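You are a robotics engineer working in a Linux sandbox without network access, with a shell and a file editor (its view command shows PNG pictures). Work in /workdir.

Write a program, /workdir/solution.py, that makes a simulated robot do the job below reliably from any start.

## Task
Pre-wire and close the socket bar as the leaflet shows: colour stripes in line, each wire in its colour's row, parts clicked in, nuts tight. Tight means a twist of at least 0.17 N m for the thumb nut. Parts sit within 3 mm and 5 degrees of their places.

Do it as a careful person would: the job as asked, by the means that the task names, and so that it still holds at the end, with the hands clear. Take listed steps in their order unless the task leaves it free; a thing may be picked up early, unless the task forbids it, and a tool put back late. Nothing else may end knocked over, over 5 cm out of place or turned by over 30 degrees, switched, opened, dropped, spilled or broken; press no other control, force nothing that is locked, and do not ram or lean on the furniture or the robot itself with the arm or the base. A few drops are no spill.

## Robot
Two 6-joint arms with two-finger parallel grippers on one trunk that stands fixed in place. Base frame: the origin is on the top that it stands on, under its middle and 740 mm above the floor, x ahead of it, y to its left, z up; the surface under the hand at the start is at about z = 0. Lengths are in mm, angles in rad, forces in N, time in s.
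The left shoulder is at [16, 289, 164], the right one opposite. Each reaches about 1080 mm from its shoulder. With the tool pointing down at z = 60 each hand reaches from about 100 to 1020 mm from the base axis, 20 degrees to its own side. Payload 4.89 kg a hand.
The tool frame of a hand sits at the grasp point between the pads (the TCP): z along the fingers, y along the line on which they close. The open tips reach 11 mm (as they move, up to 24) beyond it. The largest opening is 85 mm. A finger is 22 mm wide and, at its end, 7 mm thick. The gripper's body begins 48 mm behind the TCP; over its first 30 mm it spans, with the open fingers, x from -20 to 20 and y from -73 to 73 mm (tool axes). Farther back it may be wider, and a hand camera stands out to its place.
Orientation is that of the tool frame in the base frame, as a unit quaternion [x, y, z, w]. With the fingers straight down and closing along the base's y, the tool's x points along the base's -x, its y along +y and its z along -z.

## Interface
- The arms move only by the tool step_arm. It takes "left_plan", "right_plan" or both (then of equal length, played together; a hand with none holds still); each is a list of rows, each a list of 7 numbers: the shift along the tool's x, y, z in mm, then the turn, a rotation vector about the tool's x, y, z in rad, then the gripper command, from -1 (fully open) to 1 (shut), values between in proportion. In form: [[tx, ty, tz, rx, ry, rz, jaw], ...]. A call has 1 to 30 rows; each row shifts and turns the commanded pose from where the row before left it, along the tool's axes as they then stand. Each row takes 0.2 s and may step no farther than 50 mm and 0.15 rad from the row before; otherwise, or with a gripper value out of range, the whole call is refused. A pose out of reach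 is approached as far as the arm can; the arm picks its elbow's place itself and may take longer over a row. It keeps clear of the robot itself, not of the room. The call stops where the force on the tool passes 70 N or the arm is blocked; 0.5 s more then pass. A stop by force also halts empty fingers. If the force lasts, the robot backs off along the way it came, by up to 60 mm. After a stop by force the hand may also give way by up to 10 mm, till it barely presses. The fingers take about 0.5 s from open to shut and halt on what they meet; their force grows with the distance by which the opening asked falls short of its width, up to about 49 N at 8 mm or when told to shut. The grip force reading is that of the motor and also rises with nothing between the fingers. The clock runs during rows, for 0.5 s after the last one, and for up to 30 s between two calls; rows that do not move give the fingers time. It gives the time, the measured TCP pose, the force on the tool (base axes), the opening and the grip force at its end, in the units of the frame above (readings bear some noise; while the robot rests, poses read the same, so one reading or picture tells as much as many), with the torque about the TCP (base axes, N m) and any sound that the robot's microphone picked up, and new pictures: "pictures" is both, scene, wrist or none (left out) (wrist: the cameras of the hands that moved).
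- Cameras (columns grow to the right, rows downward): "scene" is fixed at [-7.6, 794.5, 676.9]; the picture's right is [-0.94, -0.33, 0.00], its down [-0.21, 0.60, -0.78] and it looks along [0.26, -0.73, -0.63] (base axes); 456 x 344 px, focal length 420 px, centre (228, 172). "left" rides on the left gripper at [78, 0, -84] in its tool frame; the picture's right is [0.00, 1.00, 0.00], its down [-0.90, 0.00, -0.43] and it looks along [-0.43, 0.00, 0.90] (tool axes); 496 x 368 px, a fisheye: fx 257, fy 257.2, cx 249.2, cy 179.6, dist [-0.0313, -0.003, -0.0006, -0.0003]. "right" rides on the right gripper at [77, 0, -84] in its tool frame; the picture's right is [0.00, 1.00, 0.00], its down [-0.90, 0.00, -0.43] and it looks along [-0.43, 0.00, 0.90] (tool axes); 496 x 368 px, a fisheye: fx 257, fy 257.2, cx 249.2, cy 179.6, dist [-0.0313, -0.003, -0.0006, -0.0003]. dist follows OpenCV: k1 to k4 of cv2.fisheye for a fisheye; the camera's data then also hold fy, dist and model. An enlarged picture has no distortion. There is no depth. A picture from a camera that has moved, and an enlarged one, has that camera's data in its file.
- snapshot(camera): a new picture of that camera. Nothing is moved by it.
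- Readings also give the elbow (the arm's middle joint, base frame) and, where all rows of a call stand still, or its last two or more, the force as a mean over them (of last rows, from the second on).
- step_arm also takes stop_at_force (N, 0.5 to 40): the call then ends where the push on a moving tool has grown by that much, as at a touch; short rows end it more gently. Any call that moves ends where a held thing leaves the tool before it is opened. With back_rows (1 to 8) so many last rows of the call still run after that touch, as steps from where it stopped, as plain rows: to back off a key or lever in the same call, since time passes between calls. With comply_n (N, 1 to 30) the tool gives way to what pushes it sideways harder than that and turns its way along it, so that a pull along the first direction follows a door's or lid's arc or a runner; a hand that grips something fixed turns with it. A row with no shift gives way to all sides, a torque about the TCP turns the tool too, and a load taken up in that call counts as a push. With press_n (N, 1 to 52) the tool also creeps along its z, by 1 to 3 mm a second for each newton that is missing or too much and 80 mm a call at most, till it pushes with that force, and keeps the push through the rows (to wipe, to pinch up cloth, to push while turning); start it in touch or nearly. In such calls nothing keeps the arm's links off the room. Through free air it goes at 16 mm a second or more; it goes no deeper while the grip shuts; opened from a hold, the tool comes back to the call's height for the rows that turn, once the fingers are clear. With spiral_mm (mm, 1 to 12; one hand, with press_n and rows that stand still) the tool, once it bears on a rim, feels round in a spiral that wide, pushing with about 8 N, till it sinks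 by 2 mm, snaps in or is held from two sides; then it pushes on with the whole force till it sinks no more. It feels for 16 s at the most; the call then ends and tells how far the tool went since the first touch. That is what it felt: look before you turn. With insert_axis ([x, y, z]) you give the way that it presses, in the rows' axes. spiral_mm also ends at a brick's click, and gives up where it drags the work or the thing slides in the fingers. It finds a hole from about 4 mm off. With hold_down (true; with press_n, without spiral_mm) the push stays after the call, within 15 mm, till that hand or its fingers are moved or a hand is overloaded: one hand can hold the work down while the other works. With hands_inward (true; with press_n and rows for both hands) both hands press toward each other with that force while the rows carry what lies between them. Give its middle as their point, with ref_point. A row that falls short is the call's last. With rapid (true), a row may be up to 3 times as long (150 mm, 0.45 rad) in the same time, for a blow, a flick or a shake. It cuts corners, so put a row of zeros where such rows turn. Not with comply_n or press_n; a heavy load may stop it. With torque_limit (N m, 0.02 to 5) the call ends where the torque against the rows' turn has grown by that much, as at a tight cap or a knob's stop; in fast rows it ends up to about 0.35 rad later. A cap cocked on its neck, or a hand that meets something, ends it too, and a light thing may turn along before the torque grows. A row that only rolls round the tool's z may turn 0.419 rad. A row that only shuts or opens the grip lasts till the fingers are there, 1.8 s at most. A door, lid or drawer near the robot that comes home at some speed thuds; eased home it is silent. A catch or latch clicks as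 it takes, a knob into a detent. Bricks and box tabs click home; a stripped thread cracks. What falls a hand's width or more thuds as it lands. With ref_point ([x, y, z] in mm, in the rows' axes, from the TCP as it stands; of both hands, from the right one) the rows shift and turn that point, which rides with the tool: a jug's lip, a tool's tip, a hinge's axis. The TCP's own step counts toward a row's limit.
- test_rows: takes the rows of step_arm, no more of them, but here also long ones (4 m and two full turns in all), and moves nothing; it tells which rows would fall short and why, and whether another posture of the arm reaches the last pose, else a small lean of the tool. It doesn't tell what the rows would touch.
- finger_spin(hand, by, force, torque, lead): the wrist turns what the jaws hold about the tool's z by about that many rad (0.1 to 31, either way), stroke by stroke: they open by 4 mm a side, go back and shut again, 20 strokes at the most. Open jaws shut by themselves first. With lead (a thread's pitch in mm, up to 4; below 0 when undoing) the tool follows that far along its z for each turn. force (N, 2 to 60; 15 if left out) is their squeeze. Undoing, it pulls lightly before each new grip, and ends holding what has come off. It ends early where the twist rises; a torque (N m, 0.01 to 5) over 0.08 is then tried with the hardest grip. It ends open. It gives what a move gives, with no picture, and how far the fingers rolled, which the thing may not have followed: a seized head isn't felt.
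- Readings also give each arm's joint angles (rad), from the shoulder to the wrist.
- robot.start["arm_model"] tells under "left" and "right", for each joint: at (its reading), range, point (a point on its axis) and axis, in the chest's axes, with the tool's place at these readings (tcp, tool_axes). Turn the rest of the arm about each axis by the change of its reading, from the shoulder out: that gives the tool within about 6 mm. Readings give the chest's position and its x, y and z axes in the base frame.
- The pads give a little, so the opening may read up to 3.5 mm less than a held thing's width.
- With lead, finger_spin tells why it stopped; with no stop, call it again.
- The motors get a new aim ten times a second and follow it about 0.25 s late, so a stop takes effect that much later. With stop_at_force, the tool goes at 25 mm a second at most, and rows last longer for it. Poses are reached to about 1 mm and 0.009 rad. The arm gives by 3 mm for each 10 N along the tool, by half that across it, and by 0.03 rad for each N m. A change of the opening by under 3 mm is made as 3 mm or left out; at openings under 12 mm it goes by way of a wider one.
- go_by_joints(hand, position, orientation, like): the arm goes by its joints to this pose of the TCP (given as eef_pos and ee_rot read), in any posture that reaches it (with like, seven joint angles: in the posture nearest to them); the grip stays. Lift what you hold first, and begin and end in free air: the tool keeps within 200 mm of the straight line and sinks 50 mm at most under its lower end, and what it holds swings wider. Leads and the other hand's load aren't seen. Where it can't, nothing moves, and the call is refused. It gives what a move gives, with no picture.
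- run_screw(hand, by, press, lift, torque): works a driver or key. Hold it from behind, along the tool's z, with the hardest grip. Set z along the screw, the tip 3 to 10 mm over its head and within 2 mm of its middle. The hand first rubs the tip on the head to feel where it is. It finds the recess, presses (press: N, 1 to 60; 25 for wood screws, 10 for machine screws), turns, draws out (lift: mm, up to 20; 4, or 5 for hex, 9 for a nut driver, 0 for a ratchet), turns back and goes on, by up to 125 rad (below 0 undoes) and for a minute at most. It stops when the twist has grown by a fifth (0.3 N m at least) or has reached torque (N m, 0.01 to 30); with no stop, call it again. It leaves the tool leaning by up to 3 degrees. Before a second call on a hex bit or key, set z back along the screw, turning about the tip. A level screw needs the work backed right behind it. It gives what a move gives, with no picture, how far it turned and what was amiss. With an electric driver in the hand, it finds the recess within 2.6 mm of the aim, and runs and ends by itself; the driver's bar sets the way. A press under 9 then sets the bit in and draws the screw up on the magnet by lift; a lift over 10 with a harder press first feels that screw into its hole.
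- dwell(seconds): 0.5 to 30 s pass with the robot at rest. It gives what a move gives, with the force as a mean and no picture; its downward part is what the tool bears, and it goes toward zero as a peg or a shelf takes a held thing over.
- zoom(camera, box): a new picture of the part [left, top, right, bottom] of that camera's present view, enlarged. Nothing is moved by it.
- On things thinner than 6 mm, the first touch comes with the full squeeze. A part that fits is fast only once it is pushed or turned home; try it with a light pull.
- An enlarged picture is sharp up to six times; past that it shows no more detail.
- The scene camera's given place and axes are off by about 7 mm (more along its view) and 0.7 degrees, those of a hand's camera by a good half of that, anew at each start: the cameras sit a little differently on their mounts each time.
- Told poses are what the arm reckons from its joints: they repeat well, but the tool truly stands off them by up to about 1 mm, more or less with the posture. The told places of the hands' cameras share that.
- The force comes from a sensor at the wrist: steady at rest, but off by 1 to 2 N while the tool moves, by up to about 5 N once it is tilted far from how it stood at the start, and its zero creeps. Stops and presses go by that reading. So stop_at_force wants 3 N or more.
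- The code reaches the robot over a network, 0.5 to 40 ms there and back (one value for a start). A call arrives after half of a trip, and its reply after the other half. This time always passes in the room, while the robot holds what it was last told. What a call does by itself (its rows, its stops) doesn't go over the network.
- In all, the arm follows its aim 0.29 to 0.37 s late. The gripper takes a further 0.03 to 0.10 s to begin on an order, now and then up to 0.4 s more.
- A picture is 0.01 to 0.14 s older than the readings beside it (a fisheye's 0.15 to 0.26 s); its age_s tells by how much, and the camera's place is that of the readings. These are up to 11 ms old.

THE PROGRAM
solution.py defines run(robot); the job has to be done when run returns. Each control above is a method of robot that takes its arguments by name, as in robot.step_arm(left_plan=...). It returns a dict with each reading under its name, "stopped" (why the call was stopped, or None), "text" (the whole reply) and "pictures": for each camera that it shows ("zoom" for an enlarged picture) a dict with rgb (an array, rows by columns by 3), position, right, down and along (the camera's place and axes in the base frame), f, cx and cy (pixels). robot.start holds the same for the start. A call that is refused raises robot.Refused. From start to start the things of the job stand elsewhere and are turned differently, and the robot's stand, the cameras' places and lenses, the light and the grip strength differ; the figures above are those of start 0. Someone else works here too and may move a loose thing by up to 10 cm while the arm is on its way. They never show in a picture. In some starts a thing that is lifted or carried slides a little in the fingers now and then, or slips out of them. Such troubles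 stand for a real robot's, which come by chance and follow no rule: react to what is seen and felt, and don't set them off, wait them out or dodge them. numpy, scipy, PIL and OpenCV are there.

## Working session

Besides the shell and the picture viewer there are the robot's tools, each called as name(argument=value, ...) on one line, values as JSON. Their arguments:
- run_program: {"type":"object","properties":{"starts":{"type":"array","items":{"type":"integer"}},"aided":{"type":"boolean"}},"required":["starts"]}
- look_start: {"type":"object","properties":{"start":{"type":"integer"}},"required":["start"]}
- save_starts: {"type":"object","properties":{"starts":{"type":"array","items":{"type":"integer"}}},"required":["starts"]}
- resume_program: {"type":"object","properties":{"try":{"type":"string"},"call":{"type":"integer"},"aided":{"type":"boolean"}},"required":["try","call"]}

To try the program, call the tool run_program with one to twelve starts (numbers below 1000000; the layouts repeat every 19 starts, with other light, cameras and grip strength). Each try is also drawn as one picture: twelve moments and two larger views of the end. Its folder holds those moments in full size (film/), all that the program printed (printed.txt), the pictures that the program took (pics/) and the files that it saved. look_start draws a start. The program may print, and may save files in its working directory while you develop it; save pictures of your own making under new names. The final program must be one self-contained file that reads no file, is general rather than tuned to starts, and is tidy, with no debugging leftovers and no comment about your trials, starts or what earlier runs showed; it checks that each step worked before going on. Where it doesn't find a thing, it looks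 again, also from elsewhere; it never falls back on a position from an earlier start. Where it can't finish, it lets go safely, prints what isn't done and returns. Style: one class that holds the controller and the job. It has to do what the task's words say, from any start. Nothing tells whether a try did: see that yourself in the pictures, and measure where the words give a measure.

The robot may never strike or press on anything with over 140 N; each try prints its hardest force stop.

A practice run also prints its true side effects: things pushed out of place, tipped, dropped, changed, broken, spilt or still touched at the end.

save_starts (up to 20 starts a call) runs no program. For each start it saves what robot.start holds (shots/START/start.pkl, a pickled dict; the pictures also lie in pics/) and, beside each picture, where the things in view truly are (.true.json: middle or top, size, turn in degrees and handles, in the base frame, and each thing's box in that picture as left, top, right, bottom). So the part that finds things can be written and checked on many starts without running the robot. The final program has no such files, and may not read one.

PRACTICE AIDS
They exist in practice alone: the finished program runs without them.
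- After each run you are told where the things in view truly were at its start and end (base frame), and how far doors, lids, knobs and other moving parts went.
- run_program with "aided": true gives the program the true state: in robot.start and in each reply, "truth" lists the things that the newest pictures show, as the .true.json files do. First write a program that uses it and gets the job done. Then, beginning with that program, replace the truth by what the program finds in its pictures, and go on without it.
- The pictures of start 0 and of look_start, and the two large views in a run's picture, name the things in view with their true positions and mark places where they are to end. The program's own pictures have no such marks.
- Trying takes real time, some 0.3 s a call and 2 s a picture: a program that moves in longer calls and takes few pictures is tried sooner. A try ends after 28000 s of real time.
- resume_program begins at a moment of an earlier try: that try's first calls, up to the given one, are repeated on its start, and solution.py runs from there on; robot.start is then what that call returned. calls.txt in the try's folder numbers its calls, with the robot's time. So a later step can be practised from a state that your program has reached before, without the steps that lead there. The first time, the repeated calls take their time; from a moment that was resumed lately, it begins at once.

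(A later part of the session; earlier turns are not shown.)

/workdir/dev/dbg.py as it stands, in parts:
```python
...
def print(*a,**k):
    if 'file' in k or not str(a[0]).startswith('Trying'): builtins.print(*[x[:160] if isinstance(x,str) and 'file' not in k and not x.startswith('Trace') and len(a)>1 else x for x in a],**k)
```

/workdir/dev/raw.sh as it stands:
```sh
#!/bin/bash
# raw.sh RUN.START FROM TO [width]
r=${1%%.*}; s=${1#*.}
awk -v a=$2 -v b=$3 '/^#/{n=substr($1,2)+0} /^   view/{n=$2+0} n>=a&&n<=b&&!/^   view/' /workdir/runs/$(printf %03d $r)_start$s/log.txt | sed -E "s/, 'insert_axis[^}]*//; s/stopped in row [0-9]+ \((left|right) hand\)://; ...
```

```bash
cd /workdir && cat src/d_look.py
```

```text
    # ------------------------------------------------------------ finding things

    def find_bar(self):
        for y in (100, -100, 300, -300):
            point = np.array([300, y, PLATE_TOP])
            self.face(point, 400)
            self.bar = find_plate(self.zoom(point, 220), point, 280)
            if self.bar is not None:
                return
        raise Failed("the frame was not found")

    def calibrate(self):
        """Finds the camera's true place on the hand, and the bar's, from views of the patches."""
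        hand, sightings = self.hand, []
        middle = self.bar @ shift(PATCH_X)
        point, yaw = middle[:3, 3], yaw_of(middle)
        twist = self.bearing(hand, point) - yaw
        for turn, pitch, span, aside in sorted(CALIBRATION_VIEWS, key=lambda v: wrap(v[0] - twist)):
            target = transform(middle @ upright((0, 0, 0), turn), (0, aside, 0))
            self.face(target, span, yaw + turn, pitch, above=0)
            view = self.zoom(point, 45)
            for guess in find_stripes(view, middle, 45, 0.5):
                plate, share = fit([view], PATCHES, guess @ shift(-PATCH_X), LEVEL)
                if share > 0.8:
                    sightings.append((view, find_edges(view, PATCHES.outline, plate, 0.5)))
        if len(sightings) < 5:
            raise Failed(f"the {hand} camera could not be calibrated")

        def unpack(values):
            return (self.told_mount[hand] @ pose(values[:3], values[3:6]),
                    middle @ upright(values[6:9], values[9]) @ shift(-PATCH_X))

        def misses(values):
            mount, bar = unpack(values)
            return np.concatenate([150 * values[3:6]] + [
                edges[2] * edge_errors({**view, "pose": view["tool"] @ mount}, PATCHES.outline, bar, edges)
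                for view, edges in sightings])

        values = least_squares(misses, np.zeros(10), x_scale="jac").x
        result = least_squares(misses, values, loss="soft_l1", f_scale=0.5, x_scale="jac")
        self.mount[hand], self.bar = unpack(result.x)
        self.say('cal', hand, len(sightings), result.x[:6] * [1,1,1,57,57,57], np.std(result.fun), self.bar)

    def on_bench(self, point):
        """Whether a point lies on the work board or near it, and not on the robot."""
        apart = min(norm(point[:2] - base) for base in (*self.base.values(), (0, 0)))
        return apart > 100 and least_gap(MAT[None], transform(inv(self.bar), [point])) < 210

    def note(self, sightings):
        """Adds what wide views, each with its aim and radius, show to the known loose parts."""
        for finder, (view, point, radius) in product((find_cover, find_modules, find_black_parts), sightings):
            for part in finder(view, shift(*point[:2], self.bar[2, 3] + MAT_TOP), 1.25 * radius):
                ray = part.pose[:3, 3] - view["pose"][:3, 3]
                drop = min(0, floor_at(self.bar, part.middle)[2] - self.bar[2, 3] - MAT_TOP)
                part.pose = shift(*(ray * drop / ray[2])) @ part.pose
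                known = [(frame, each[None]) for frame, each in self.solids()[4:]]
                room = min(least_gap(each, transform(inv(frame), [part.middle])) for frame, each in known)
                if room > 8 and self.on_bench(part.middle) and in_sight(view, part.middle[None], known).all():
                    self.loose.append(part)
                    self.say('noted', part.kind.name, part.pose)

    def survey_rack(self):
        """Finds the wires in the rack anew."""
        point, views = transform(self.bar, (*RACK.mean(0)[:2], 15)), []
        for turn in (-2.4, 2.4):
            self.face(point, 300, yaw_of(self.bar) + turn, pitch=-0.35, above=0.1)
            views.append(self.zoom(point, 115))
        wires = sorted(find_standing_wires(views, self.bar), key=lambda part: distance(part.pose, self.bar))
        self.loose = wires + [part for part in self.loose if not part.racked]
        for part in wires: self.say('wire', part.kind.name, inv(self.bar) @ part.pose)

    def survey(self):
        """Finds all loose parts anew that stand upright."""
        sightings, self.loose = [], []
        self.take_over("right")
        for x in SURVEY_X:
            point = transform(self.bar, (x, -45, 0))
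            self.face(point, 410, pitch=0.2)
            sightings.append((self.zoom(point, 200), point, 200))
        if not any(part.kind is TAILS["blue"] for part in self.fitted):
            self.survey_rack()
        self.note(sightings)
        self.loose.sort(key=lambda part: distance(part.pose, self.bar))

    def striped(self):
        """The poses of the known faces that bear stripes or patches."""
        return ([self.bar @ shift(PATCH_X)] + [part.pose for part in self.loose if part.kind in MODULES] +
                [self.bar @ part.pose for part in self.fitted if part.kind in MODULES])

    def is_new(self, top):
        return all(distance(top, known) > 22 for known in self.striped())

    def known_solids(self, kind):
        """The known solids, a little enlarged, that have a kind's shade on them, and the others."""
        parts = self.loose + [Part(part.kind, self.bar @ part.pose) for part in self.fitted]
        alike = [(self.bar @ LEAFLET[0], LEAFLET[1])]
        alike += [(part.pose, part.kind.extent) for part in parts if part.kind.shade == kind.shade]
        if kind.is_wire:
            alike += [(frame @ shift(y=ROWS[kind.shade]), box(7, 3.5, 0)) for frame in self.striped()]
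        elif kind.shade == "black" and not self.lids():
            alike.append((self.bar, FRAME))
        others = [] if kind.is_wire else self.solids()[2:]
        return [[(frame, each + box(2.5, 2.5, 2.5)) for frame, each in solids] for solids in (alike, others)]

    def views_around(self, point, radius):
        for turn in (-2.1, 0, 2.1):
            self.face(point, 175 + radius, self.bearing(self.hand, point) + turn, pitch=-0.25, above=0.1)
            yield self.zoom(point, radius)

    def examine(self, kind, point):
        """Measures a part that may lie in any way near a point, from three sides; None if there is none."""
        views = list(self.views_around(point, norm(np.ptp(kind.extent, axis=0)) / 2 + 25))
        tops = list(filter(self.is_new, find_module_tops(views, kind, point))) if kind in MODULES else []
        for top in tops[:3]:
            found, share = refine(views, kind, top, 5.0)
            if share > 0.8:
                self.say('examine', kind.name, found, 'misfit', -1, 'share', share, 'from', point)
                return Part(kind, found, views)
        rough, misfit = search_pose(misfit_of(views, kind, *self.known_solids(kind)), kind, point)
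        found, share = settle_pose(views, kind, rough)
        self.say('examine', kind.name, found, 'misfit', misfit, 'share', share, 'from', point)
        return Part(kind, found, views) if misfit < 0.55 and (share > 0.5 or kind in MODULES) else None

    def look_around(self, kind, point, turn):
        """Adds a part of a kind to the loose ones if a wide view around a point leads to one."""
        self.take_over(self.hand_for(point))
        self.face(point, 340, self.bearing(self.hand, point) + turn, pitch=0.3, above=0.15)
        view, height = self.zoom(point, 150), point[2] + np.ptp(kind.extent, axis=0).min() / 2
        places = [part.middle for part in find_modules(view, shift(*point), 180)
                  if part.kind is kind and self.is_new(part.pose)]
        places += [point_at(view, patch.mean(0), height) for patch in find_strays(view, kind, *self.known_solids(kind))]
        places = [place for i, place in enumerate(places)
                  if self.on_bench(place) and all(norm(place - other) > 25 for other in places[:i])]
        self.say('strays', *places)
        for place in places[:3]:
            part = self.examine(kind, place)
            if part:
                self.loose.append(part)
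                return True
        return False

    def choose(self, kind):
        """The loose part of a kind that was met last. Looks for one that is lost, and all over the
        board if none is known."""
        def known():
            return [part for part in self.loose if part.kind is kind]

        lost, self.lost = self.lost, None
        if lost is not None:
            any(self.look_around(kind, floor_at(self.bar, lost), turn) for turn in (0, 2, -2))
        if not known():
            self.survey()
        for turn, y, x in product((0, 2), (-45, 120), SURVEY_X):
            if known():
                return known()[-1]
            self.look_around(kind, transform(self.bar, (x, y, MAT_TOP)), turn)
        raise Failed(f"no {kind.name} is in sight")

    def close_up(self, kind, frame, spare=0.0):
        centre, radius = kind.focus
        return self.zoom(transform(frame, centre), radius + spare)

    def miss(self, part):
        """Gives up a part's place, so that it is looked for afresh."""
        self.loose.remove(part)
        if part.racked:
            self.survey_rack()
        else:
            self.lost = part.middle
        raise Retry(f"the {part.kind.name} is not where it was")

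    def inspect(self, part, heading):
        """Measures a loose part: if it stands upright, from beside the heading of its grip."""
        kind, point = part.kind, transform(part.pose, part.kind.focus[0])
        if heading is None:
            self.take_over(self.hand_for(point))
        if tilt_of(part.pose) < 0.2:
            yaw = self.bearing(self.hand, point)
            if heading is not None:
                yaw = heading - 1.3 * np.sign(wrap(heading - yaw))
            self.face(point, 215, yaw, pitch=0.0, above=0.1)
            views = [self.close_up(kind, part.pose, 5)]
            found, share = best_fit(lambda guess: refine(views, kind, guess, level=True), beside(part.pose, 4))
            self.say('inspect', kind.name, found, share, 'd', distance(found, part.pose))
            if share > (0.55 if part.racked else 0.8):
                part.pose, part.views = found, views
                return
        self.loose.remove(part)
        examined = None if part.racked else self.examine(kind, part.middle)
        self.loose.append(part)
        if examined is None:
            self.miss(part)
        part.pose, part.views = examined.pose, examined.views

    def locate(self, part):
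        """Makes sure from close above that a part is still there, and refines its pose."""
        kind = part.kind
        view = self.close_up(kind, part.pose, 3)
        guesses = leaning(part.pose, 0.04) if part.racked else [part.pose]
        found = best_fit(lambda guess: refine([view, *part.views], kind, guess, 2.0), guesses)[0]
        share = fit([view], kind.shape, found, (0.3, 0.3, 0.3, 0, 0, 0), (0.6,))[1]
        hull = transform(part.pose, kind.hull)
        misfit = misfit_of([view], kind)(hull[None, in_sight(view, hull)])[0, 0] if in_sight(view, hull).any() else 0
        self.say('locate', kind.name, found, share, 'd', distance(found, part.pose), 'misfit', misfit)
        if share > 0.5:
            part.pose = found
        elif misfit > 0.5:
            self.miss(part)

    def seat_view(self, kind, seat):
        """A view of what lies around a part's seat, past the held part."""
        view = self.zoom(transform(self.bar, (*seat[:2, 3], 50 if kind in (BUSH, NUT) else 10)), kind.surround)
        view["solids"].append((view["tool"] @ self.held.pose, self.held.kind.extent[None] + box(1, 1, 1)))
        return view

    def sight_bar(self, kind, seat, views):
        """Measures the bar anew around a part's seat. A nut has to meet its stud, the bush the tails."""
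        shown = [part for part in self.fitted if part.kind is COVER]
        outlines = [] if shown else [STUDS.outline, PATCHES.outline]
        shown = shown or [part for part in self.fitted if part.kind in MODULES]
        outline = np.vstack(outlines + [moved(part.kind.shape.outline, part.pose) for part in shown])
        spot = shift(*seat[:2, 3], shown[0].pose[2, 3] if shown else 0)
        body = np.array([part.kind.extent + part.pose[:3, 3] - (0, 0, 1.5 * (part in shown))
                         for part in self.fitted] + [FRAME - (0, 0, 1)])
        shape = Shape(outline[norm(outline[:, :2] - spot[:2, 3], axis=1) < kind.surround], body)
        slack = (3, 3, 0.1 + 0.7 * (len(views) > 1), 0, 0, 0.003)
        bar, share = best_fit(lambda guess: fit(views, shape, guess, slack, (2.5, 1.2, 0.6), spot),
                              beside(self.bar, 3.5))
        self.say('bar', inv(self.bar @ spot) @ bar @ spot, share)
        if share > 0.5:
            self.bar = bar
        if kind in (NUT, BUSH):
            guide = STUDS if kind is NUT else TAIL_ENDS
            bar, share = fit(views, guide, self.bar, (1, 1, 0, 0, 0, 0), (1.5, 1.0, 0.5))
            self.say('guide', inv(self.bar @ spot) @ bar @ spot, share)
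            self.bar = bar

    def sight_held(self):
        """Measures how the held part sits between the fingers. It may have slid, which a plain tail doesn't
        show, and a link that is held by its two legs may have twisted."""
        kind, guess = self.held.kind, self.tool() @ self.held.pose
        view = self.close_up(kind, guess, 4)
        pads = pointing_down(transform(view["tool"], (0, 0, 18)), heading_of(view["tool"]))
        twists = (0.15, -0.15, 0.3, -0.3, 0.45, -0.45) if kind.is_wire and self.width() > 2 * HOLE_X else ()
        slides = () if kind in TAILS.values() else (3, 6, 9, 12, -3, -6)
        guesses = [guess @ upright((0, 0, 0), twist) for twist in (0, *twists)]
        guesses += [shift(z=-slide) @ guess for slide in slides]
        slack = (0.4 if kind.is_wire else 1.0, 0.5, 2.5 if slides else 0.3, 0.005,
                 0.15 if self.grip.shallow else 0.01 if slides else 0.015, 0.03 if twists else 0.01)
        found, share = best_fit(lambda each: fit([view], kind.shape, each, slack, (1.8, 1.0, 0.6), inv(each) @ pads),
                                guesses, 0.9 if twists else 0.82)
        self.say('held', inv(pads) @ found @ inv(guess) @ pads, share)
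        if share > 0.55:
            self.held.pose = inv(view["tool"]) @ found
```

```bash
cd /workdir && cat src/c_ctrl.py && cat dev/dbg.py && cat mk && python3 dev/an.py 55.224 170 400 | tail -60
```

```text
# ---------------------------------------------------------------- the controller

class Failed(Exception):
    """The job can't be finished."""


class Retry(Exception):
    """A step went wrong in a way that a fresh look may mend."""


class SocketBarJob:
    """One hand works at a time. Loose parts are kept in the base frame, fitted ones in the bar's
    frame, as are the slots that wires have left in the rack, and the held one in the tool's; lost is
    the point at which a part went missing, latched the number of clicks heard less that of pops."""

    def __init__(self, robot):
        self.robot = robot
        self.state = robot.start
        self.aim = {hand: self.tool(hand) for hand in HANDS}
        self.opening = {hand: self.state[f"{hand}_opening"] for hand in HANDS}
        self.lens = {hand: dict(robot.start["pictures"][hand]) for hand in HANDS}
        self.picture_size = {h: np.array(self.lens[h].pop("rgb").shape[1::-1]) for h in HANDS}
        self.told_mount = {h: inv(self.tool(h)) @ camera_pose(self.lens[h]) for h in HANDS}
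        self.mount = dict(self.told_mount)
        self.base = {h: np.array(robot.start["arm_model"][h]["point"][0][:2]) for h in HANDS}
        self.hand = self.bar = self.held = self.grip = self.lost = None
        self.loose, self.fitted, self.slots = [], [], []
        self.clicked, self.latched = False, 0

    # ------------------------------------------------------------ motion

    def tool(self, hand=None):
        hand = hand or self.hand
        turn = Rotation.from_quat(self.state[f"{hand}_ee_rot"]).as_rotvec()
        return pose(self.state[f"{hand}_eef_pos"], turn)

    def width(self):
        return self.state[f"{self.hand}_opening"]

    def force(self):
        return np.array(self.state[f"{self.hand}_ft_force"])

    def take_in(self, reply):
        """Keeps the readings of a reply and counts its sounds."""
        self.state, heard = reply, reply["text"].partition("heard")[2].partition("\n")[0]
        clicks = heard.count("snap") + heard.count("click")
        self.clicked |= clicks > 0
        self.latched += clicks - heard.count("pop")

    def rows(self, path, step, turn):
        """Rows that lead the commanded pose straight through the poses of path."""
        jaw = float(np.clip(1 - self.opening[self.hand] / 42.5, -1, 1))
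        poses = interpolate(self.aim[self.hand], path, step, turn)
        steps = [inv(here) @ there for here, there in zip(poses, poses[1:])]
        return [[*each[:3, 3].tolist(), *rotvec_of(each).tolist(), jaw] for each in steps]

    def move(self, *path, opening=None, step=45.0, turn=0.14, rest=0, **options):
        """Runs through path and returns why the arm was stopped, or None."""
        hand = self.hand
        if opening is not None:
            self.opening[hand] = opening
        path = path or (self.aim[hand],)
        rows = self.rows([*path] + [path[-1]] * rest, step, turn)
        for first in range(0, len(rows), 30):
            self.take_in(self.robot.step_arm(**{f"{hand}_plan": rows[first:first + 30]}, **options))
            stopped = self.state["stopped"] or ("out of reach" if "out of reach" in self.state["text"] else None)
            if stopped:
                break
        pressed = "press_n" in options
        if not (stopped or pressed) and distance(self.tool(), path[-1]) > 8 + norm(self.force()) / 2:
            stopped = "out of reach"
        self.aim[hand] = self.tool() if stopped == "out of reach" else self.reckon_aim(path[-1], pressed, rest)
        if self.held:
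            self.check_hold(stopped)
        return stopped

    def check_hold(self, stopped):
        name = self.held.kind.name
        if "left the tool" in str(stopped) or self.width() < 1.2:
            self.lost, self.held = transform(self.tool(), self.held.middle), None
            raise Retry(f"the {name} slipped out of the fingers")
        if abs(self.width() - self.grip.width) > 4:
            self.grip = replace(self.grip, width=self.width())
            raise Retry(f"the {name} has turned in the fingers")

    def reckon_aim(self, goal, pressed, rested):
        """The commanded pose after a move. After a rest in free air it is drawn toward the measured
        one, so that the next move makes up for the arm's error at the tip of the tool or its load."""
        tool = self.tool()
        if "now the measured one" in self.state["text"]:
            return tool
        if pressed or self.state["stopped"]:
            aim = pose(rotvec=-TURN_GIVE * np.array(self.state[f"{self.hand}_moment"])) @ tool if pressed else goal
            return shift(*(tool - aim)[:3, 3]) @ shift(z=-self.force()[2] / STIFFNESS) @ aim
        tip = shift(*(self.held.pose[:3, 3] if self.held else (0, 0, 20)))
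        error, share = inv(goal @ tip) @ tool @ tip, 0.7 * bool(rested)
        return goal @ tip @ pose(share * error[:3, 3], share * rotvec_of(error)) @ inv(tip)

    def bearing(self, hand, position):
        """Direction in which the arm points with its tool at a position."""
        x, y = position[:2] - self.base[hand]
        return np.arctan2(y, x) - SIDE[hand] * np.arcsin(min(1, WRIST_OFFSET / np.hypot(x, y)))

    def twist(self, hand, tool):
        return abs(wrap(heading_of(tool) - self.bearing(hand, tool[:3, 3])))

    def forearm_end(self, hand, tool):
        wrist = transform(tool, (0, 0, -260))
        arm = upright(wrist, self.bearing(hand, wrist))
        outward, upward = 100 * unit((tool[:3, 2] @ arm[:3, :3])[::2])
        return transform(arm, (upward, -SIDE[hand] * WRIST_OFFSET, -outward))

    def spare_reach(self, hand, tool):
        """By how much, roughly, a tool pose lies within the arm's range, with the arm clear of the rest
        of the robot, the work and the leaflet."""
        wrist, heel = transform(tool, [(0, 0, -260), (0, 0, -140)]) - (*self.base[hand], 0)
        rim = transform(tool, [(0, 0, -140), (100, 0, -100), (-50, 0, -100), (0, 73, -60), (0, -73, -60),
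                               (0, 50, 0), (0, -50, 0), *product((11, -11), (28, -28), [20])])
        apart, forearm = norm(rim[:, :2] - self.base[OTHER[hand]], axis=1), self.forearm_end(hand, tool)
        spare = min(arm_length(wrist[2]) - norm(wrist[:2]), norm(heel[:2]) - 235, norm(wrist[:2]) - 225,
                    815 + 0.4 * wrist[0] - SIDE[hand] * wrist[1], 150 * (2.95 - self.twist(hand, tool)),
                    apart.min() - 100, apart[0] - 45 - 0.4 * heel[2], forearm[2] - 140)
        if self.bar is None:
            return spare
        return min(spare, least_gap(LEAFLET[1][None], transform(inv(self.bar @ LEAFLET[0]), [forearm])) - 70)

    def solids(self, but=None):
        if self.bar is None:
            return [(shift(z=PLATE_TOP), TABLE)]
        mounted = FIXTURES + [(part.pose, part.kind.extent) for part in self.fitted]
        return ([(self.bar @ frame, each) for frame, each in mounted] +
                [(part.pose, part.kind.extent) for part in self.loose if part is not but])

    def lids(self):
        """The fitted parts that hide the wires, as solids."""
        return [(self.bar @ part.pose, part.kind.extent[None] - box(2, 2, 2))
                for part in self.fitted if part.kind in (COVER, BUSH)]

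    def clearance(self, obstacles, tool):
        """The least gap that the gripper and its load would have at a tool pose."""
        gap = obstacles.gap(tool, gripper_boxes(max(self.opening[self.hand], self.width())))
        if self.held:
            gap = min(gap, obstacles.gap(tool @ self.held.pose, self.held.kind.extent[None]))
        return gap

    def kept_in_range(self, tool):
        """A tool pose, moved level as far as it takes to keep off both bases and within the arm's length."""
        for hand, back, least in ((OTHER[self.hand], 0, 215), (self.hand, 140, 245), (self.hand, 260, 235)):
            *out, z = transform(tool, (0, 0, -back)) - (*self.base[hand], 0)
            most = arm_length(z) - 15 if back == 260 else np.inf
            tool = shift(*(unit(np.array(out)) * np.clip(norm(out), least, most) - out)) @ tool
        return tool

    def route(self, start, goal, height):
        """Poses from start to goal by way of a height, round the arms' bases and within the wrist's turn."""
        ends = []
        for end in (start, goal):
            x, y, z = self.kept_in_range(shift(z=max(0, height - end[2, 3])) @ end)[:3, 3]
            bearing, yaw = self.bearing(self.hand, np.array([x, y])), heading_of(end)
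            lean = rotvec_of(inv(pointing_down((0, 0, 0), yaw)) @ end)
            ends.append(np.r_[x, y, z, bearing + wrap(yaw - bearing), lean])
        return [self.kept_in_range(pointing_down(values[:3], values[3]) @ pose(rotvec=values[4:]))
                for values in np.linspace(*ends, 7)] + [goal]

    def within_reach(self, *tools, hover=0.0):
        """Whether the arm can go to these poses, to each from so far above it."""
        path, here = [], self.aim[self.hand]
        for tool in tools:
            above = shift(z=hover) @ tool
            path += self.route(here, above, 140)[::2] + [above, shift(z=hover / 2) @ tool, tool]
            here = above
        plan = {f"{self.hand}_plan": self.rows(path, 400, 1.5)[:30]}
        return "fall short" not in self.robot.test_rows(**plan)["text"]

    def travel(self, goal, opening=None, exactly=True):
        """Goes to goal by the lowest route that is well clear of everything."""
        obstacles, start, lowest = Obstacles(self.solids()), self.aim[self.hand], 140
        if opening is not None:
            self.opening[self.hand] = opening
        if self.held:
            load = transform(self.held.pose, corners([self.held.kind.extent]))
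            lowest = CARRY_HEIGHT + max(24, load[:, 2].max())
        routes = []
        for height in np.arange(lowest, 330, 15):
            path = self.route(start, goal, height)
            gaps = [self.clearance(obstacles, tool) for tool in interpolate(start, path, 15, 0.2)
                    if min(distance(tool, start), distance(tool, goal)) > 20]
            routes.append((min([12, *gaps]) - 0.01 * height, path))
            if min([12, *gaps]) == 12:
                break
        path = max(routes, key=lambda route: route[0])[1]
        stopped = self.move(*path, step=30 if self.held else 45, rest=2)
        if stopped and (exactly or self.state["stopped"]):
            raise Retry("the arm was stopped on its way")

    def swing(self, bearing):
        """Folds the arm and turns it about its base."""
        hand = self.hand
        here = self.bearing(hand, self.aim[hand][:3, 3])
        folded = pointing_down((220, WRIST_OFFSET * SIDE[hand], 350))
        path = [upright((*self.base[hand], 0), b) @ folded for b in np.linspace(here, bearing, 6)]
        self.move(*self.route(self.aim[hand], path[0], 200), *path[1:], opening=85)

    def take_over(self, hand):
        """Tucks the other arm away behind the bench and brings this one out."""
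        if self.hand != hand:
            self.hand = OTHER[hand]
            self.swing(1.5 * SIDE[self.hand])
            self.hand = hand
            self.swing(-0.1 * SIDE[hand])

    def hand_for(self, point):
        """The hand that can best go round a point."""
        return min(HANDS, key=lambda hand: abs(norm(point[:2] - self.base[hand]) - 520) + 120 * (hand != self.hand))

    # ------------------------------------------------------------ pictures

    def zoom(self, point, radius):
        """An enlarged view of a ball around a point."""
        hand = self.hand
        lens = {**self.lens[hand], "pose": self.tool() @ self.mount[hand]}
        size = self.picture_size[hand]
        half = np.clip(radius / pixel_size(lens, point), 20, 170)
        middle = np.clip(project(lens, point), half, size - half)
        frame = [int(round(v)) for v in (*(middle - half), *(middle + half))]
        picture = self.robot.zoom(camera=hand, box=frame)["pictures"]["zoom"]
        tool = camera_pose(picture) @ inv(self.told_mount[hand])
        fingers = gripper_boxes(self.width())[:9] + box(0.5, 0.5, 0.5)
        return {**picture, "hand": hand, "point": point, "tool": tool, "pose": tool @ self.mount[hand],
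                "solids": [(tool, fingers), *self.lids()]}

    def face(self, point, span, yaw=None, pitch=0.1, above=0.2):
        """Sets the camera on a point span away, as nearly with that yaw and pitch as the arm can.

        The point then lies so far above the picture's middle, clear of the fingers.
        """
        yaw = self.bearing(self.hand, point) if yaw is None else yaw
        obstacles = Obstacles(self.solids())

        def viewpoint(turn, tip):
            tool = pointing_down((0, 0, 0), yaw + turn, pitch + tip)
            return shift(*(point - transform(tool @ self.mount[self.hand], (0, -above * span, span)))) @ tool

        def cost(option):
            tool = viewpoint(*option)
            return (abs(option[0]) + 2 * abs(option[1]) + max(0, 10 - self.spare_reach(self.hand, tool)) +
                    max(0, 15 - self.clearance(obstacles, tool)))

        options = sorted(product(np.arange(-12, 13) * 0.25, np.arange(-6, 5) * 0.1), key=cost)
        tools = [viewpoint(*option) for option in options[:24:2]]
        self.travel(next(filter(self.within_reach, tools), tools[0]), exactly=False)



import pickle, time, sys, traceback
np.set_printoptions(precision=2,suppress=True,linewidth=170)
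def desc(T): return f"{T[:3,3]} r{np.degrees(rotvec_of(upright((0,0,0),-yaw_of(T))@T))[:2]} yaw {np.degrees(yaw_of(T)):.2f}"
class Spy:
    """logs every call to log.txt"""
    def __init__(s,robot):
        s._r=robot; s.start=robot.start; s.Refused=robot.Refused; s.n=0; s.log=open('log.txt','w',buffering=1)
    def __getattr__(s,name):
        f=getattr(s._r,name)
        def call(**k):
            r=f(**k); s.n+=1
            if 'truth' in r: s.truth=r['truth']
            if name in('zoom','test_rows') and 'heard' in r['text']: print('NOTE heard in',name,r['text'].partition('heard')[2][:40],file=s.log)
            if name=='test_rows':
                if 'fall short' in r['text']: print(f'#{s.n} test',r['text'][:200].replace('\n',' '),file=s.log)
                return r
            if name in('zoom','snapshot'):
                if 'truth' in r: s.truth=r['truth']
                return r
            hs=[h for h in HANDS if h+'_plan' in k or k.get('hand')==h] or HANDS
            known=('time','chest','head','left_','right_','left joints','right joints','stopped','pictures')
            extra=[l for l in r['text'].split('\n') if not l.startswith(known)]
            opts={a:b for a,b in k.items() if not a.endswith('_plan') and a!='hand'}
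            for h in hs:
                q=Rotation.from_quat(r[h+'_ee_rot']).as_matrix()
                print(f"#{s.n} {r['time']:.0f}s {name[:4]} {h[0]} {r[h+'_eef_pos']} y{np.degrees(np.arctan2(-q[0,1],q[1,1])):.1f} t{np.degrees(np.arccos(min(1,-q[2,2]))):.1f} F{r[h+'_ft_force']} o{r[h+'_opening']} g{r[h+'_grip_force']}",opts or '',r['stopped'] or '',*extra,file=s.log)
            return r
        return call
class Dbg(SocketBarJob):
    def say(s,*a): print('  ',*[desc(x) if isinstance(x,np.ndarray) and x.shape==(4,4) else round(float(x),2) if isinstance(x,float) else x for x in a],file=s.robot.log)
    def tell(s,*names):
        T=s.robot.__dict__.get('truth')
        if T:
            T=T['things'] if isinstance(T,dict) else T
            for t in T:
                if any(n in t['name'] for n in names): s.say('TRUE',t['name'],t['centre'],t['yaw'],t['tilt'])
            s.say('BELIEF bar',s.bar,*(['held',transform(s.tool()@s.held.pose,s.held.kind.extent.mean(0))] if s.held else []))
    def zoom(s,*a,**k):
        v=super().zoom(*a,**k)
        d=dict(v); d['rgb']=cv2.imencode('.png',v['rgb'])[1]; d['hand']=s.hand; d['mount']=s.mount[s.hand]; d['bar']=s.bar; d['point']=a[0]; d['width']=s.width(); d['truth']=s.robot.__dict__.get('truth')
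        pickle.dump(d,open(f'v{s.robot.n:04d}.pkl','wb')); s.say('view',s.robot.n); return v
    def save(s):
        d={k:v for k,v in s.__dict__.items() if k not in('robot','state','loose','fitted','held','grip','slots')}; d['slots_']=[(p.kind.name,p.pose) for p in s.slots]
        d['loose']=[(p.kind.name,p.pose) for p in s.loose]; d['fitted']=[(p.kind.name,p.pose) for p in s.fitted]
        with open('states.pkl','ab') as f: pickle.dump((s.robot.n,d),f)
        s.say('SAVED at call',s.robot.n)
    @classmethod
    def restore(cls,robot,run,n):
        import glob
        a=str(run).split('.')
        s=cls.__new__(cls); f=open(glob.glob(f'/workdir/runs/{int(a[0]):03d}_start'+(a[1] if len(a)>1 else '*')+'/states.pkl')[0],'rb')
        while True:
            try: m,d=pickle.load(f)
            except EOFError: break
            if m>n: break
            s.__dict__.update(d); at=m
        assert at==n,(at,n)
        K={k.name:k for k,_ in STEPS}
        s.loose=[Part(K[k],T) for k,T in s.loose]; s.fitted=[Part(K[k],T) for k,T in s.fitted]; s.held=s.grip=s.lost=None; s.slots=[Part(K[k],T) for k,T in s.__dict__.pop('slots_',[])]; s.loose.sort(key=lambda p: distance(p.pose,s.bar)) if int(a[0])<39 else 0
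        if 'latched' not in s.__dict__: s.latched=0; s.latched=s.unlatched()
        s.state=robot.start; s.robot=Spy(robot); s.robot.n=n; return s
import builtins
def print(*a,**k):
    if 'file' in k or not str(a[0]).startswith('Trying'): builtins.print(*[x[:160] if isinstance(x,str) and 'file' not in k and not x.startswith('Trace') and len(a)>1 else x for x in a],**k)
#!/bin/bash
# mk full [LIMIT] | mk res RUN CALL [LIMIT] | mk tN
cd /workdir
case $1 in
 full) mkr="Dbg(Spy(robot))"; lim=${2:-99};;
 res) mkr="Dbg.restore(robot,'$2',$3)"; lim=${4:-99};;
 *) cat src/[a-y]_*.py dev/dbg.py dev/$1.py > solution.py; python3 -c "import ast;ast.parse(open('solution.py').read())"; exit;;
esac
cat src/[a-y]_*.py dev/dbg.py > solution.py
cat >> solution.py <<EOR
def run(robot):
  j=$mkr; del STEPS[$lim:]
  try: j.run()
  except Exception: j.say(traceback.format_exc()); print(traceback.format_exc()[-600:])
EOR
python3 -c "import ast;ast.parse(open('solution.py').read())" && echo built
## 224 layout 15
  spirals 2
  2/139 examine socket module [221.77 367.3 32.35] r[-8.49 -8.19] yaw -42.75 misfit -1 share 1.0 from [221. 368.95 12.48]
  17/508 released 1.89 clicked False
  17/512 pressed -0.31 1
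  17/513 #513 794s step l [300.0, 53.6, 94.7] y-57.0 t0.6 F[-0.3, 0.2, 0.3] o40.4 g0.1 stopped in row 1 (left hand): the held thing left the tool; the commanded pose is now the me
  18/538 spiral [ -2.14 -10.99 7.89] False [-0.09, -0.04, 0.01]
  18/550 RETRY the thumb nut is not home
  18/566 examine thumb nut [ 301.67 -180.97 24.02] r[ -0.09 -82.36] yaw -114.36 misfit 0.35 share 0.62 from [ 297.17 -163.78 76.42]
  18/566 RETRY the thumb nut can't be gripped where it lies
  18/580 RETRY the thumb nut is not between the fingers
  18/596 examine thumb nut [ 344.42 -133.45 7.64] r[ 0.09 -74.4 ] yaw 179.96 misfit 2.46 share 0.68 from [ 373.13 -122.86 16.16]
  18/596 RETRY the thumb nut is not where it was
  18/601 strays [ 387.82 -185.83 15.05] [326.39 -67.69 15.05]
  18/610 examine thumb nut [ 387.81 -185.28 23.7 ] r[0. 0.] yaw -123.03 misfit 0.53 share 0.93 from [ 387.82 -185.83 15.05]
  18/628 spiral [ 0.89 -0.05 8.65] False [-0.06, 0.03, 0.02]
  19/647 examine thumb nut [ 298.51 -183.51 12.03] r[173.63 -0.85] yaw 175.54 misfit 0.56 share 0.71 from [ 298.59 -187.73 23.02]
  19/647 RETRY the thumb nut is not where it was
  19/652 strays [ 299.67 -189.4 14.57]
  19/661 examine thumb nut [ 298.71 -183.17 12.41] r[175.83 -0.02] yaw 162.34 misfit 0.6 share 0.7 from [ 299.67 -189.4 14.57]
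  19/664 strays [ 299.33 -190.02 14.57]
  19/674 examine thumb nut [ 298.87 -183.14 12.35] r[-170.99 -1.65] yaw 152.85 misfit 0.61 share 0.7 from [ 299.33 -190.02 14.57]
  19/678 strays [ 300.15 -189.12 14.57]
  19/687 examine thumb nut [ 303.84 -184.83 23.6 ] r[ 1.69 -22.48] yaw 147.99 misfit 0.63 share 0.65 from [ 300.15 -189.12 14.57]
  19/707 RETRY the thumb nut can't be gripped where it lies
  19/721 examine thumb nut [ 302.49 -187.88 6.53] r[167.48 -1.56] yaw -82.06 misfit 0.19 share 0.68 from [ 303.88 -184.15 14.74]
  19/721 RETRY the thumb nut can't be gripped where it lies
  19/733 examine thumb nut [ 302.83 -187.78 6.73] r[167.81 -1.59] yaw -80.65 misfit 0.19 share 0.68 from [ 302.26 -183.27 12.44]
  19/733 RETRY the thumb nut can't be gripped where it lies
  19/745 examine thumb nut [ 302.9 -188.1 6.76] r[167.41 -1.17] yaw -83.14 misfit 0.18 share 0.73 from [ 302.52 -183.27 12.72]
  19/745 RETRY the thumb nut can't be gripped where it lies
  19/757 examine thumb nut [ 302.69 -181.39 15.38] r[ -1.56 -42.07] yaw -84.10 misfit 0.18 share 0.71 from [ 302.61 -183.32 12.54]
  19/757 RETRY the thumb nut can't be gripped where it lies
  19/769 examine thumb nut [ 302.79 -181.17 15.15] r[ -2.19 -39.96] yaw -83.09 misfit 0.19 share 0.74 from [ 302.99 -186.41 9.82]
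  19/769 RETRY the thumb nut can't be gripped where it lies
  19/781 examine thumb nut [ 303.24 -180.95 15.33] r[ -1.03 -39.69] yaw -85.01 misfit 0.18 share 0.72 from [ 303.07 -185.99 9.41]
  19/781 RETRY the thumb nut can't be gripped where it lies
  19/793 examine thumb nut [ 302.68 -188.51 7.54] r[168.88 -0.11] yaw -85.03 misfit 0.19 share 0.73 from [ 303.52 -185.73 9.56]
  19/793 RETRY the thumb nut can't be gripped where it lies
  19/805 examine thumb nut [ 302.3 -181.29 16.06] r[ -1.15 -39.9 ] yaw -86.50 misfit 0.19 share 0.73 from [ 302.29 -183.69 13.27]
  19/805 RETRY the thumb nut can't be gripped where it lies
  19/817 examine thumb nut [ 302.69 -187.37 7.05] r[170.15 -0.68] yaw -86.67 misfit 0.19 share 0.72 from [ 302.44 -186.1 10.31]
  19/817 RETRY the thumb nut can't be gripped where it lies
  19/829 examine thumb nut [ 302.65 -181.14 15.51] r[ -3.82 -39.1 ] yaw -79.83 misfit 0.17 share 0.71 from [ 302.63 -183.01 13.15]
  19/829 RETRY the thumb nut can't be gripped where it lies
  19/841 examine thumb nut [ 302.89 -181.08 15.78] r[ -2.04 -38.85] yaw -84.22 misfit 0.18 share 0.72 from [ 302.97 -185.88 9.7 ]
  19/841 RETRY the thumb nut can't be gripped where it lies
  19/853 examine thumb nut [ 302.65 -188.26 7.55] r[169.88 -0.17] yaw -88.22 misfit 0.19 share 0.68 from [ 303.09 -185.79 9.94]
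  19/853 RETRY the thumb nut can't be gripped where it lies
  19/853 STOPPED the thumb nut could not be fitted
```

```bash
cd /workdir && dev/raw.sh 55.224 514 552 230; grep -n "SAVED" runs/055_start224/log.txt | tail -3; cat dev/job.py
```

```text
#514 l [300.0, 53.6, 94.6] y-57.0 t0.6 F[-0.4, 0.1, 0.4] o53.6 g0.1 
#515 l [300.0, 53.4, 149.7] y-57.0 t0.2 F[0.3, 0.2, -0.1] o53.6 g0.1 
 SAVED at call 515
 ===== 18 thumb nut
 plan thumb nut left last True cost 3.4 w 24.8 lean 0.0 0.0 roll 0 [ 0. -0. 16.16] [-122. 0. 56.] r[0. 0.] yaw 90.00
#519 l [503.0, -350.3, 130.9] y-123.9 t0.3 F[-0.4, 0.3, 0.6] o35.6 g0.0 
 inspect thumb nut [ 507.55 -345.02 16.12] r[0. 0.] yaw 175.58 0.82 d 3.77
 plan thumb nut left last True cost 2.44 w 24.8 lean 0.0 0.0 roll 0 [ 0. -0. 12.16] [-122. 0. 56.] r[0. 0.] yaw 45.00
#523 l [507.3, -345.1, 83.1] y-4.4 t0.3 F[0.1, 0.4, -0.1] o35.6 g0.0 
 locate thumb nut [ 506.96 -345.31 16.22] r[0. 0.] yaw 175.61 0.71 d 0.66 misfit 0.43
#525 l [506.4, -345.9, 58.2] y-4.4 t0.2 F[0.1, 0.8, 0.7] o35.6 g0.0 
#526 l [507.1, -345.5, 30.8] y-4.5 t0.6 F[-0.7, 1.0, 5.8] o35.6 g0.7 sf10 
#527 l [507.0, -346.6, 31.9] y-4.5 t0.6 F[-0.9, -0.8, 8.0] o24.8 g41.7 
#528 l [506.8, -345.3, 82.8] y-4.5 t0.3 F[-0.7, 0.3, -0.2] o24.8 g41.8 
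#529 l [306.5, -89.1, 133.2] y-45.4 t0.4 F[0.2, 0.4, -0.1] o24.8 g40.9 
#531 l [235.5, -158.7, 132.8] y-45.3 t0.3 F[0.0, 0.6, 0.1] o24.8 g42.3 
 bar [-0.86 -1.52 -0.65] r[0. 0.] yaw -0.00 0.9
 guide [0.75 1.19 0. ] r[0. 0.] yaw -0.00 0.94
#533 l [299.8, -153.3, 132.7] y-45.3 t0.1 F[-0.3, 0.2, 0.3] o24.8 g41.5 
 held [ 0.17 0.14 -1.54] r[ 0. -0.02] yaw 0.00 0.81
#535 l [300.1, -153.1, 105.2] y-45.3 t0.4 F[-0.2, -0.2, 2.2] o24.8 g41.8 
 entry [ 0.43 -0.27] [ 0.1 -0.32 0.12]
#536 l [300.1, -153.1, 105.2] y-45.3 t0.4 F[-0.4, 0.0, 1.3] o24.8 g41.4 sf11 FSTOP
 lowered 16.49 off [ 0.43 -0.27]
 held [-0.21 -0.04 0.29] r[-0. 0.] yaw -0.00 0.74
#538 l [297.6, -163.8, 96.6] y-46.5 t0.3 F[0.6, -0.3, 1.1] o24.8 g41.7 SPIRAL SANK went [-2.5, -10.5, -8.6]
 spiral [ -2.14 -10.99 7.89] False [-0.09, -0.04, 0.01]
#539 l [297.6, -163.8, 96.6] y-46.5 t0.3 F[0.3, 0.5, 0.3] o24.8 g41.4 
#540 l [297.6, -163.8, 96.6] y-46.5 t0.3 F[-0.4, 0.8, 0.0] o32.8 g0.0 
#541 l [297.7, -163.7, 151.6] y-46.5 t0.3 F[-0.4, 0.6, -0.5] o32.8 g0.1 
 released 7.86 clicked False
#542 l [299.6, -153.0, 129.1] y-54.6 t0.3 F[0.2, 0.3, 0.4] o35.6 g0.0 
#543 l [299.1, -152.5, 99.6] y-55.1 t0.4 F[-0.3, 0.1, 0.3] o35.6 g0.1 
#544 fing l [299.2, -152.6, 99.6] y-55.0 t0.3 F[-0.2, 0.3, 0.3] o0.0 g33.4 {'by': 31, 'force': 15, 'torque': 0.25, 'lead': 1.0} the jaws are shut, and hold nothing fingers rolled: 0.0 strokes: 0
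#545 fing l [299.2, -152.6, 99.6] y-55.0 t0.3 F[-0.2, 0.4, 0.0] o0.0 g34.1 {'by': 31, 'force': 15, 'torque': 0.25, 'lead': 1.0} the jaws are shut, and hold nothing fingers rolled: 0.0 strokes: 0
#546 fing l [299.2, -152.6, 99.6] y-55.0 t0.3 F[-0.2, 0.1, 0.1] o0.0 g33.8 {'by': 31, 'force': 15, 'torque': 0.25, 'lead': 1.0} the jaws are shut, and hold nothing fingers rolled: 0.0 strokes: 0
#547 fing l [299.2, -152.6, 99.6] y-55.0 t0.3 F[-0.1, 0.2, 0.0] o0.0 g34.1 {'by': 31, 'force': 15, 'torque': 0.25, 'lead': 1.0} the jaws are shut, and hold nothing fingers rolled: 0.0 strokes: 0
#548 fing l [299.2, -152.6, 99.6] y-55.0 t0.3 F[-0.1, 0.5, 0.1] o0.0 g33.6 {'by': 31, 'force': 15, 'torque': 0.25, 'lead': 1.0} the jaws are shut, and hold nothing fingers rolled: 0.0 strokes: 0
#549 fing l [299.2, -152.6, 99.6] y-55.0 t0.3 F[0.0, 0.2, 0.1] o0.0 g34.5 {'by': 31, 'force': 15, 'torque': 0.25, 'lead': 1.0} the jaws are shut, and hold nothing fingers rolled: 0.0 strokes: 0
#550 l [298.9, -152.4, 153.9] y-55.0 t0.3 F[-0.4, 0.6, 0.1] o36.0 g0.1 
 RETRY the thumb nut is not home
#551 l [298.9, -152.4, 153.9] y-55.0 t0.3 F[-0.3, 0.7, 0.1] o46.8 g0.1 
#552 l [298.9, -152.4, 153.9] y-55.0 t0.3 F[-0.4, 0.5, 0.2] o46.8 g0.1 
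 plan thumb nut left last True cost 0.85 w 24.8 lean 0.0 0.0 roll 0 [ 0. -0. 12.16] [-122. 0. 56.] r[0. 0.] yaw 90.00
589:   SAVED at call 482
632:   SAVED at call 515
768:   SAVED at call 638
"""offline access to the job class"""
import sys,glob; sys.path.insert(0,'dev')
from sv import *
exec(''.join(open(f).read() for f in sorted(glob.glob('src/[c-y]_*.py'))))
class Off(SocketBarJob):
    def __init__(s,bar,quiet=True):
        s.bar=bar; s.loose=[]; s.fitted=[]; s.held=None; s.hand='right'; s.quiet=quiet
        s.base={'left':np.array([60.,420]),'right':np.array([60.,-420])}
    def say(s,*a):
        if not s.quiet: print(*[desc(x) if isinstance(x,np.ndarray) and x.shape==(4,4) else x for x in a])
    def save(s): pass
def survey_views(r):
    """(wide views, rack views) of the first survey"""
    ns=nums(r); V=[L(r,n) for n in ns[15:24]]
    V=[v for v in V if v['hand']=='right']; out=[];rack=[]
    for v in V:
        p=transform(inv(v['bar']),v['point'])
        if abs(p[2]-15)<.5 and len(rack)<2: rack.append(v)
        elif abs(p[2])<.5 and abs(p[1])>5 and not rack: out.append(v)
    return out,rack
import re
KIND={k.name:k for k,_ in STEPS}
def exams(r):
    """(kind, views' numbers, point, step) of each examine in a run"""
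    out=[];ns=[];step=0
    for l in open(rd(r)+'/log.txt'):
        m=re.match(r'\s+view (\d+)',l)
        if m: ns.append(int(m[1]))
        if '=====' in l: step=int(l.split()[1])
        m=re.match(r'\s+examine (\w+ \w+) .*from \[(.*)\]',l)
        if m: out.append((KIND[m[1]],ns[-3:],np.array(m[2].split(),float),step))
    return out
def overlay(v,kind,T=None):
    im=v['rgb'][:,:,::-1].copy(); M=shade_masks(v,kind.shade)
    for m,c in zip(M[::-1],((0,200,255),(0,255,0))): im[cv2.morphologyEx(m.astype(np.uint8),cv2.MORPH_GRADIENT,np.ones((2,2),np.uint8))>0]=c
    if T is not None:
        for p in project(v,transform(T,kind.hull)): cv2.circle(im,tuple(int(x) for x in p),3,(255,0,255),-1)
    return im
def state(r,n=10**9):
    """offline job as saved last before call n"""
    f=open(rd(r)+'/states.pkl','rb'); j=Off(None)
    while True:
        try: m,d=pickle.load(f)
        except EOFError: break
        if m>n: break
        j.__dict__.update(d)
    j.loose=[Part(KIND[k],T) for k,T in j.loose]; j.fitted=[Part(KIND[k],T) for k,T in j.fitted]; j.slots=[Part(KIND[k],T) for k,T in j.__dict__.get('slots_',[])]; return j
COL=[(0,170,0),(0,0,255),(255,0,0),(0,160,255),(200,0,200),(120,120,120),(0,0,0),(200,200,0)]
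def scatter(x,y,c,title,S=430):
    im=np.full((S,S,3),255,np.uint8); x=np.array(x,float); y=np.array(y,float)
    f=lambda a,v:30+(S-40)*(v-a.min())/np.ptp(a)
    for v in np.arange(-1000,1000,50):
        if x.min()<v<x.max(): cv2.line(im,(int(f(x,v)),0),(int(f(x,v)),S),(230,230,230)); cv2.putText(im,str(v),(int(f(x,v))-10,S-4),0,.35,(0,0,0))
        if y.min()<v<y.max(): cv2.line(im,(0,S-int(f(y,v))),(S,S-int(f(y,v))),(230,230,230)); cv2.putText(im,str(v),(0,S-int(f(y,v))),0,.35,(0,0,0))
    for a,b,k in zip(x,y,c): cv2.circle(im,(int(f(x,a)),S-int(f(y,b))),2,COL[k],-1)
    cv2.putText(im,title,(35,14),0,.5,(0,0,0)); return im
def parse(l):
    m=re.search(r'\[([^\]]*?)\] r\[(.*?)\] yaw (\S+)',l)
    return upright(np.array(m[1].split(),float),np.radians(float(m[3])))@pose(rotvec=(*np.radians(np.array(m[2].split(),float)),0))
def events(r,*words):
    """(step, last view, word, line)"""
    n=step=0
    for l in open(rd(r)+'/log.txt'):
        m=re.match(r'\s+view (\d+)',l)
        if m: n=int(m[1])
        if '=====' in l: step=int(l.split()[1])
        w=l.split()[0] if l.strip() else ''
        if w in words: yield step,n,w,l
def runs_of(*ns): return [f'{n}.{s}' for n in ns for s in sorted(int(f.split('start')[1]) for f in glob.glob(f'runs/{n:03d}_*'))]
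```

```bash
cd /workdir && cat > dev/ns.py <<'EOP'
import sys,glob,re
# nut stats: per nut insertion held slide, lowered, spiral
for run in sys.argv[1:]:
  for f in sorted(glob.glob(f'runs/{int(run):03d}_start*/log.txt')):
    L=open(f).read().split('\n'); on=False; out=[]
    for l in L:
        if '=====' in l:
            on='thumb' in l
            if on: out.append('|')
        if not on: continue
        s=l.split()
        if not s: continue
        if s[0]=='held': out.append('h'+re.sub(r'\s+',' ',l[l.index('['):l.index(']')+1]))
        if s[0]=='lowered': out.append('L'+s[1])
        if s[0]=='spiral': out.append('S'+re.sub(r'\s+',' ',l[l.index('['):l.index(']')+1]))
        if s[0]=='RETRY': out.append('R')
    print(f[5:17],*out)
EOP
python3 dev/ns.py 50 55
```

```text
050_start208 | h[0.75 0.01 0.04] h[ 0.45 -0.32 -0.68] L6.79 | h[-0.01 -0.21 0.41] L6.44
050_start209 | h[ 0.28 -0.19 0.08] L7.22 | h[ 0.15 0.01 -0.78] L13.16 h[-0.13 0.19 -0.31] S[-0.79 0.21 7.66]
050_start210
050_start211 | h[ 0.57 -0.09 0.13] L6.86 | h[ 0.46 0.13 -0.66] L13.67 h[ 0.07 -0.2 -0.55] S[-0.48 1.99 7.47]
050_start212 | h[ 0.02 -0.11 -0.55] L7.63 | h[ 0.8 -0. -0.99] L6.78
050_start213 | h[ 0.21 -0.12 -0.25] L7.18 | h[ 0.33 -0.15 -0.43] L7.24
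050_start214 | h[ 0.41 -0.31 -0.91] L6.78 | h[ 0.31 -0.08 -0.13] L7.12
050_start215 | h[ 0.4 0.11 -0.17] L6.69 | h[-0.09 -0.1 0.48] L7.04
050_start216 | h[0.32 0.11 0.26] L12.01 h[-0.06 -0.18 -0.18] S[-1.81 0.19 6.91] | h[ 0.56 0.06 -0.64] L6.45
050_start217 | h[ 0.08 0.42 -0.16] L7.11 | h[-0. 0.14 -0.03] L7.52
050_start218 | h[ 0.43 -0. -1.18] L7.47 | h[ 0.26 0.28 -0.33] h[ 0.68 0.11 -0.78] L8.24
050_start219 | h[ 0.52 -0.25 -1.46] L7.39 | h[ 0.57 -0.16 -0.34] L6.91
055_start220 | h[ 0.39 -0.71 0.3 ] L6.51 | h[ 0.73 -0.43 -0.22] L6.31
055_start221 | h[ 0.67 -0.01 0.34] L7.22 | h[ 0.5 -0.33 -0.61] L12.13 h[ 0.45 -0.07 -0.17] S[0.05 0.03 6.73]
055_start222 | h[ 0.27 0.29 -0.82] L6.12 | h[-0.04 0.44 -0.08] h[ 0.24 0.56 -0.14] L6.18
055_start223 | h[-0.01 -0.15 0.77] L8.06 | h[ 0.15 -0.16 -0.64] L8.19
055_start224 | h[ 0.17 0.14 -1.54] L16.49 h[-0.21 -0.04 0.29] S[ -2.14 -10.99 7.89] R R R R h[ 0.42 -0.15 -0.6 ] L14.15 h[0.05 0.06 0.09] S[ 0.89 -0.05 8.65] | R R R R R R R R R R R R R R
055_start225 | h[ 0.34 0.12 -0.42] L13.1 h[ 0.21 -0.34 0.1 ] S[-0.24 0.54 7.2 ] | h[0.45 0.04 0.28] L7.27
055_start226 | h[ 0.7 0.48 -0.53] L7.08 | h[ 0.58 0.09 -0.69] L7.16
055_start229 | h[ 0.44 0.16 -0.62] L7.11 | h[ 0.82 0.22 -0.35] L5.9
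055_start232 | R h[ 0.44 0.24 -0.51] L6.68 | h[ 0.44 0.09 -0.22] L6.81
055_start233 | h[ 0.55 0.35 -0.97] L6.37 | h[ 0.38 0.33 -0.34] L6.52
055_start235 | h[0.2 0.28 0.17] L6.76 | h[0.48 0.38 0.37] L6.12
055_start238 | h[ 0.45 0.59 -0.02] L6.42 | h[0.15 0.19 0.39] L6.6
```

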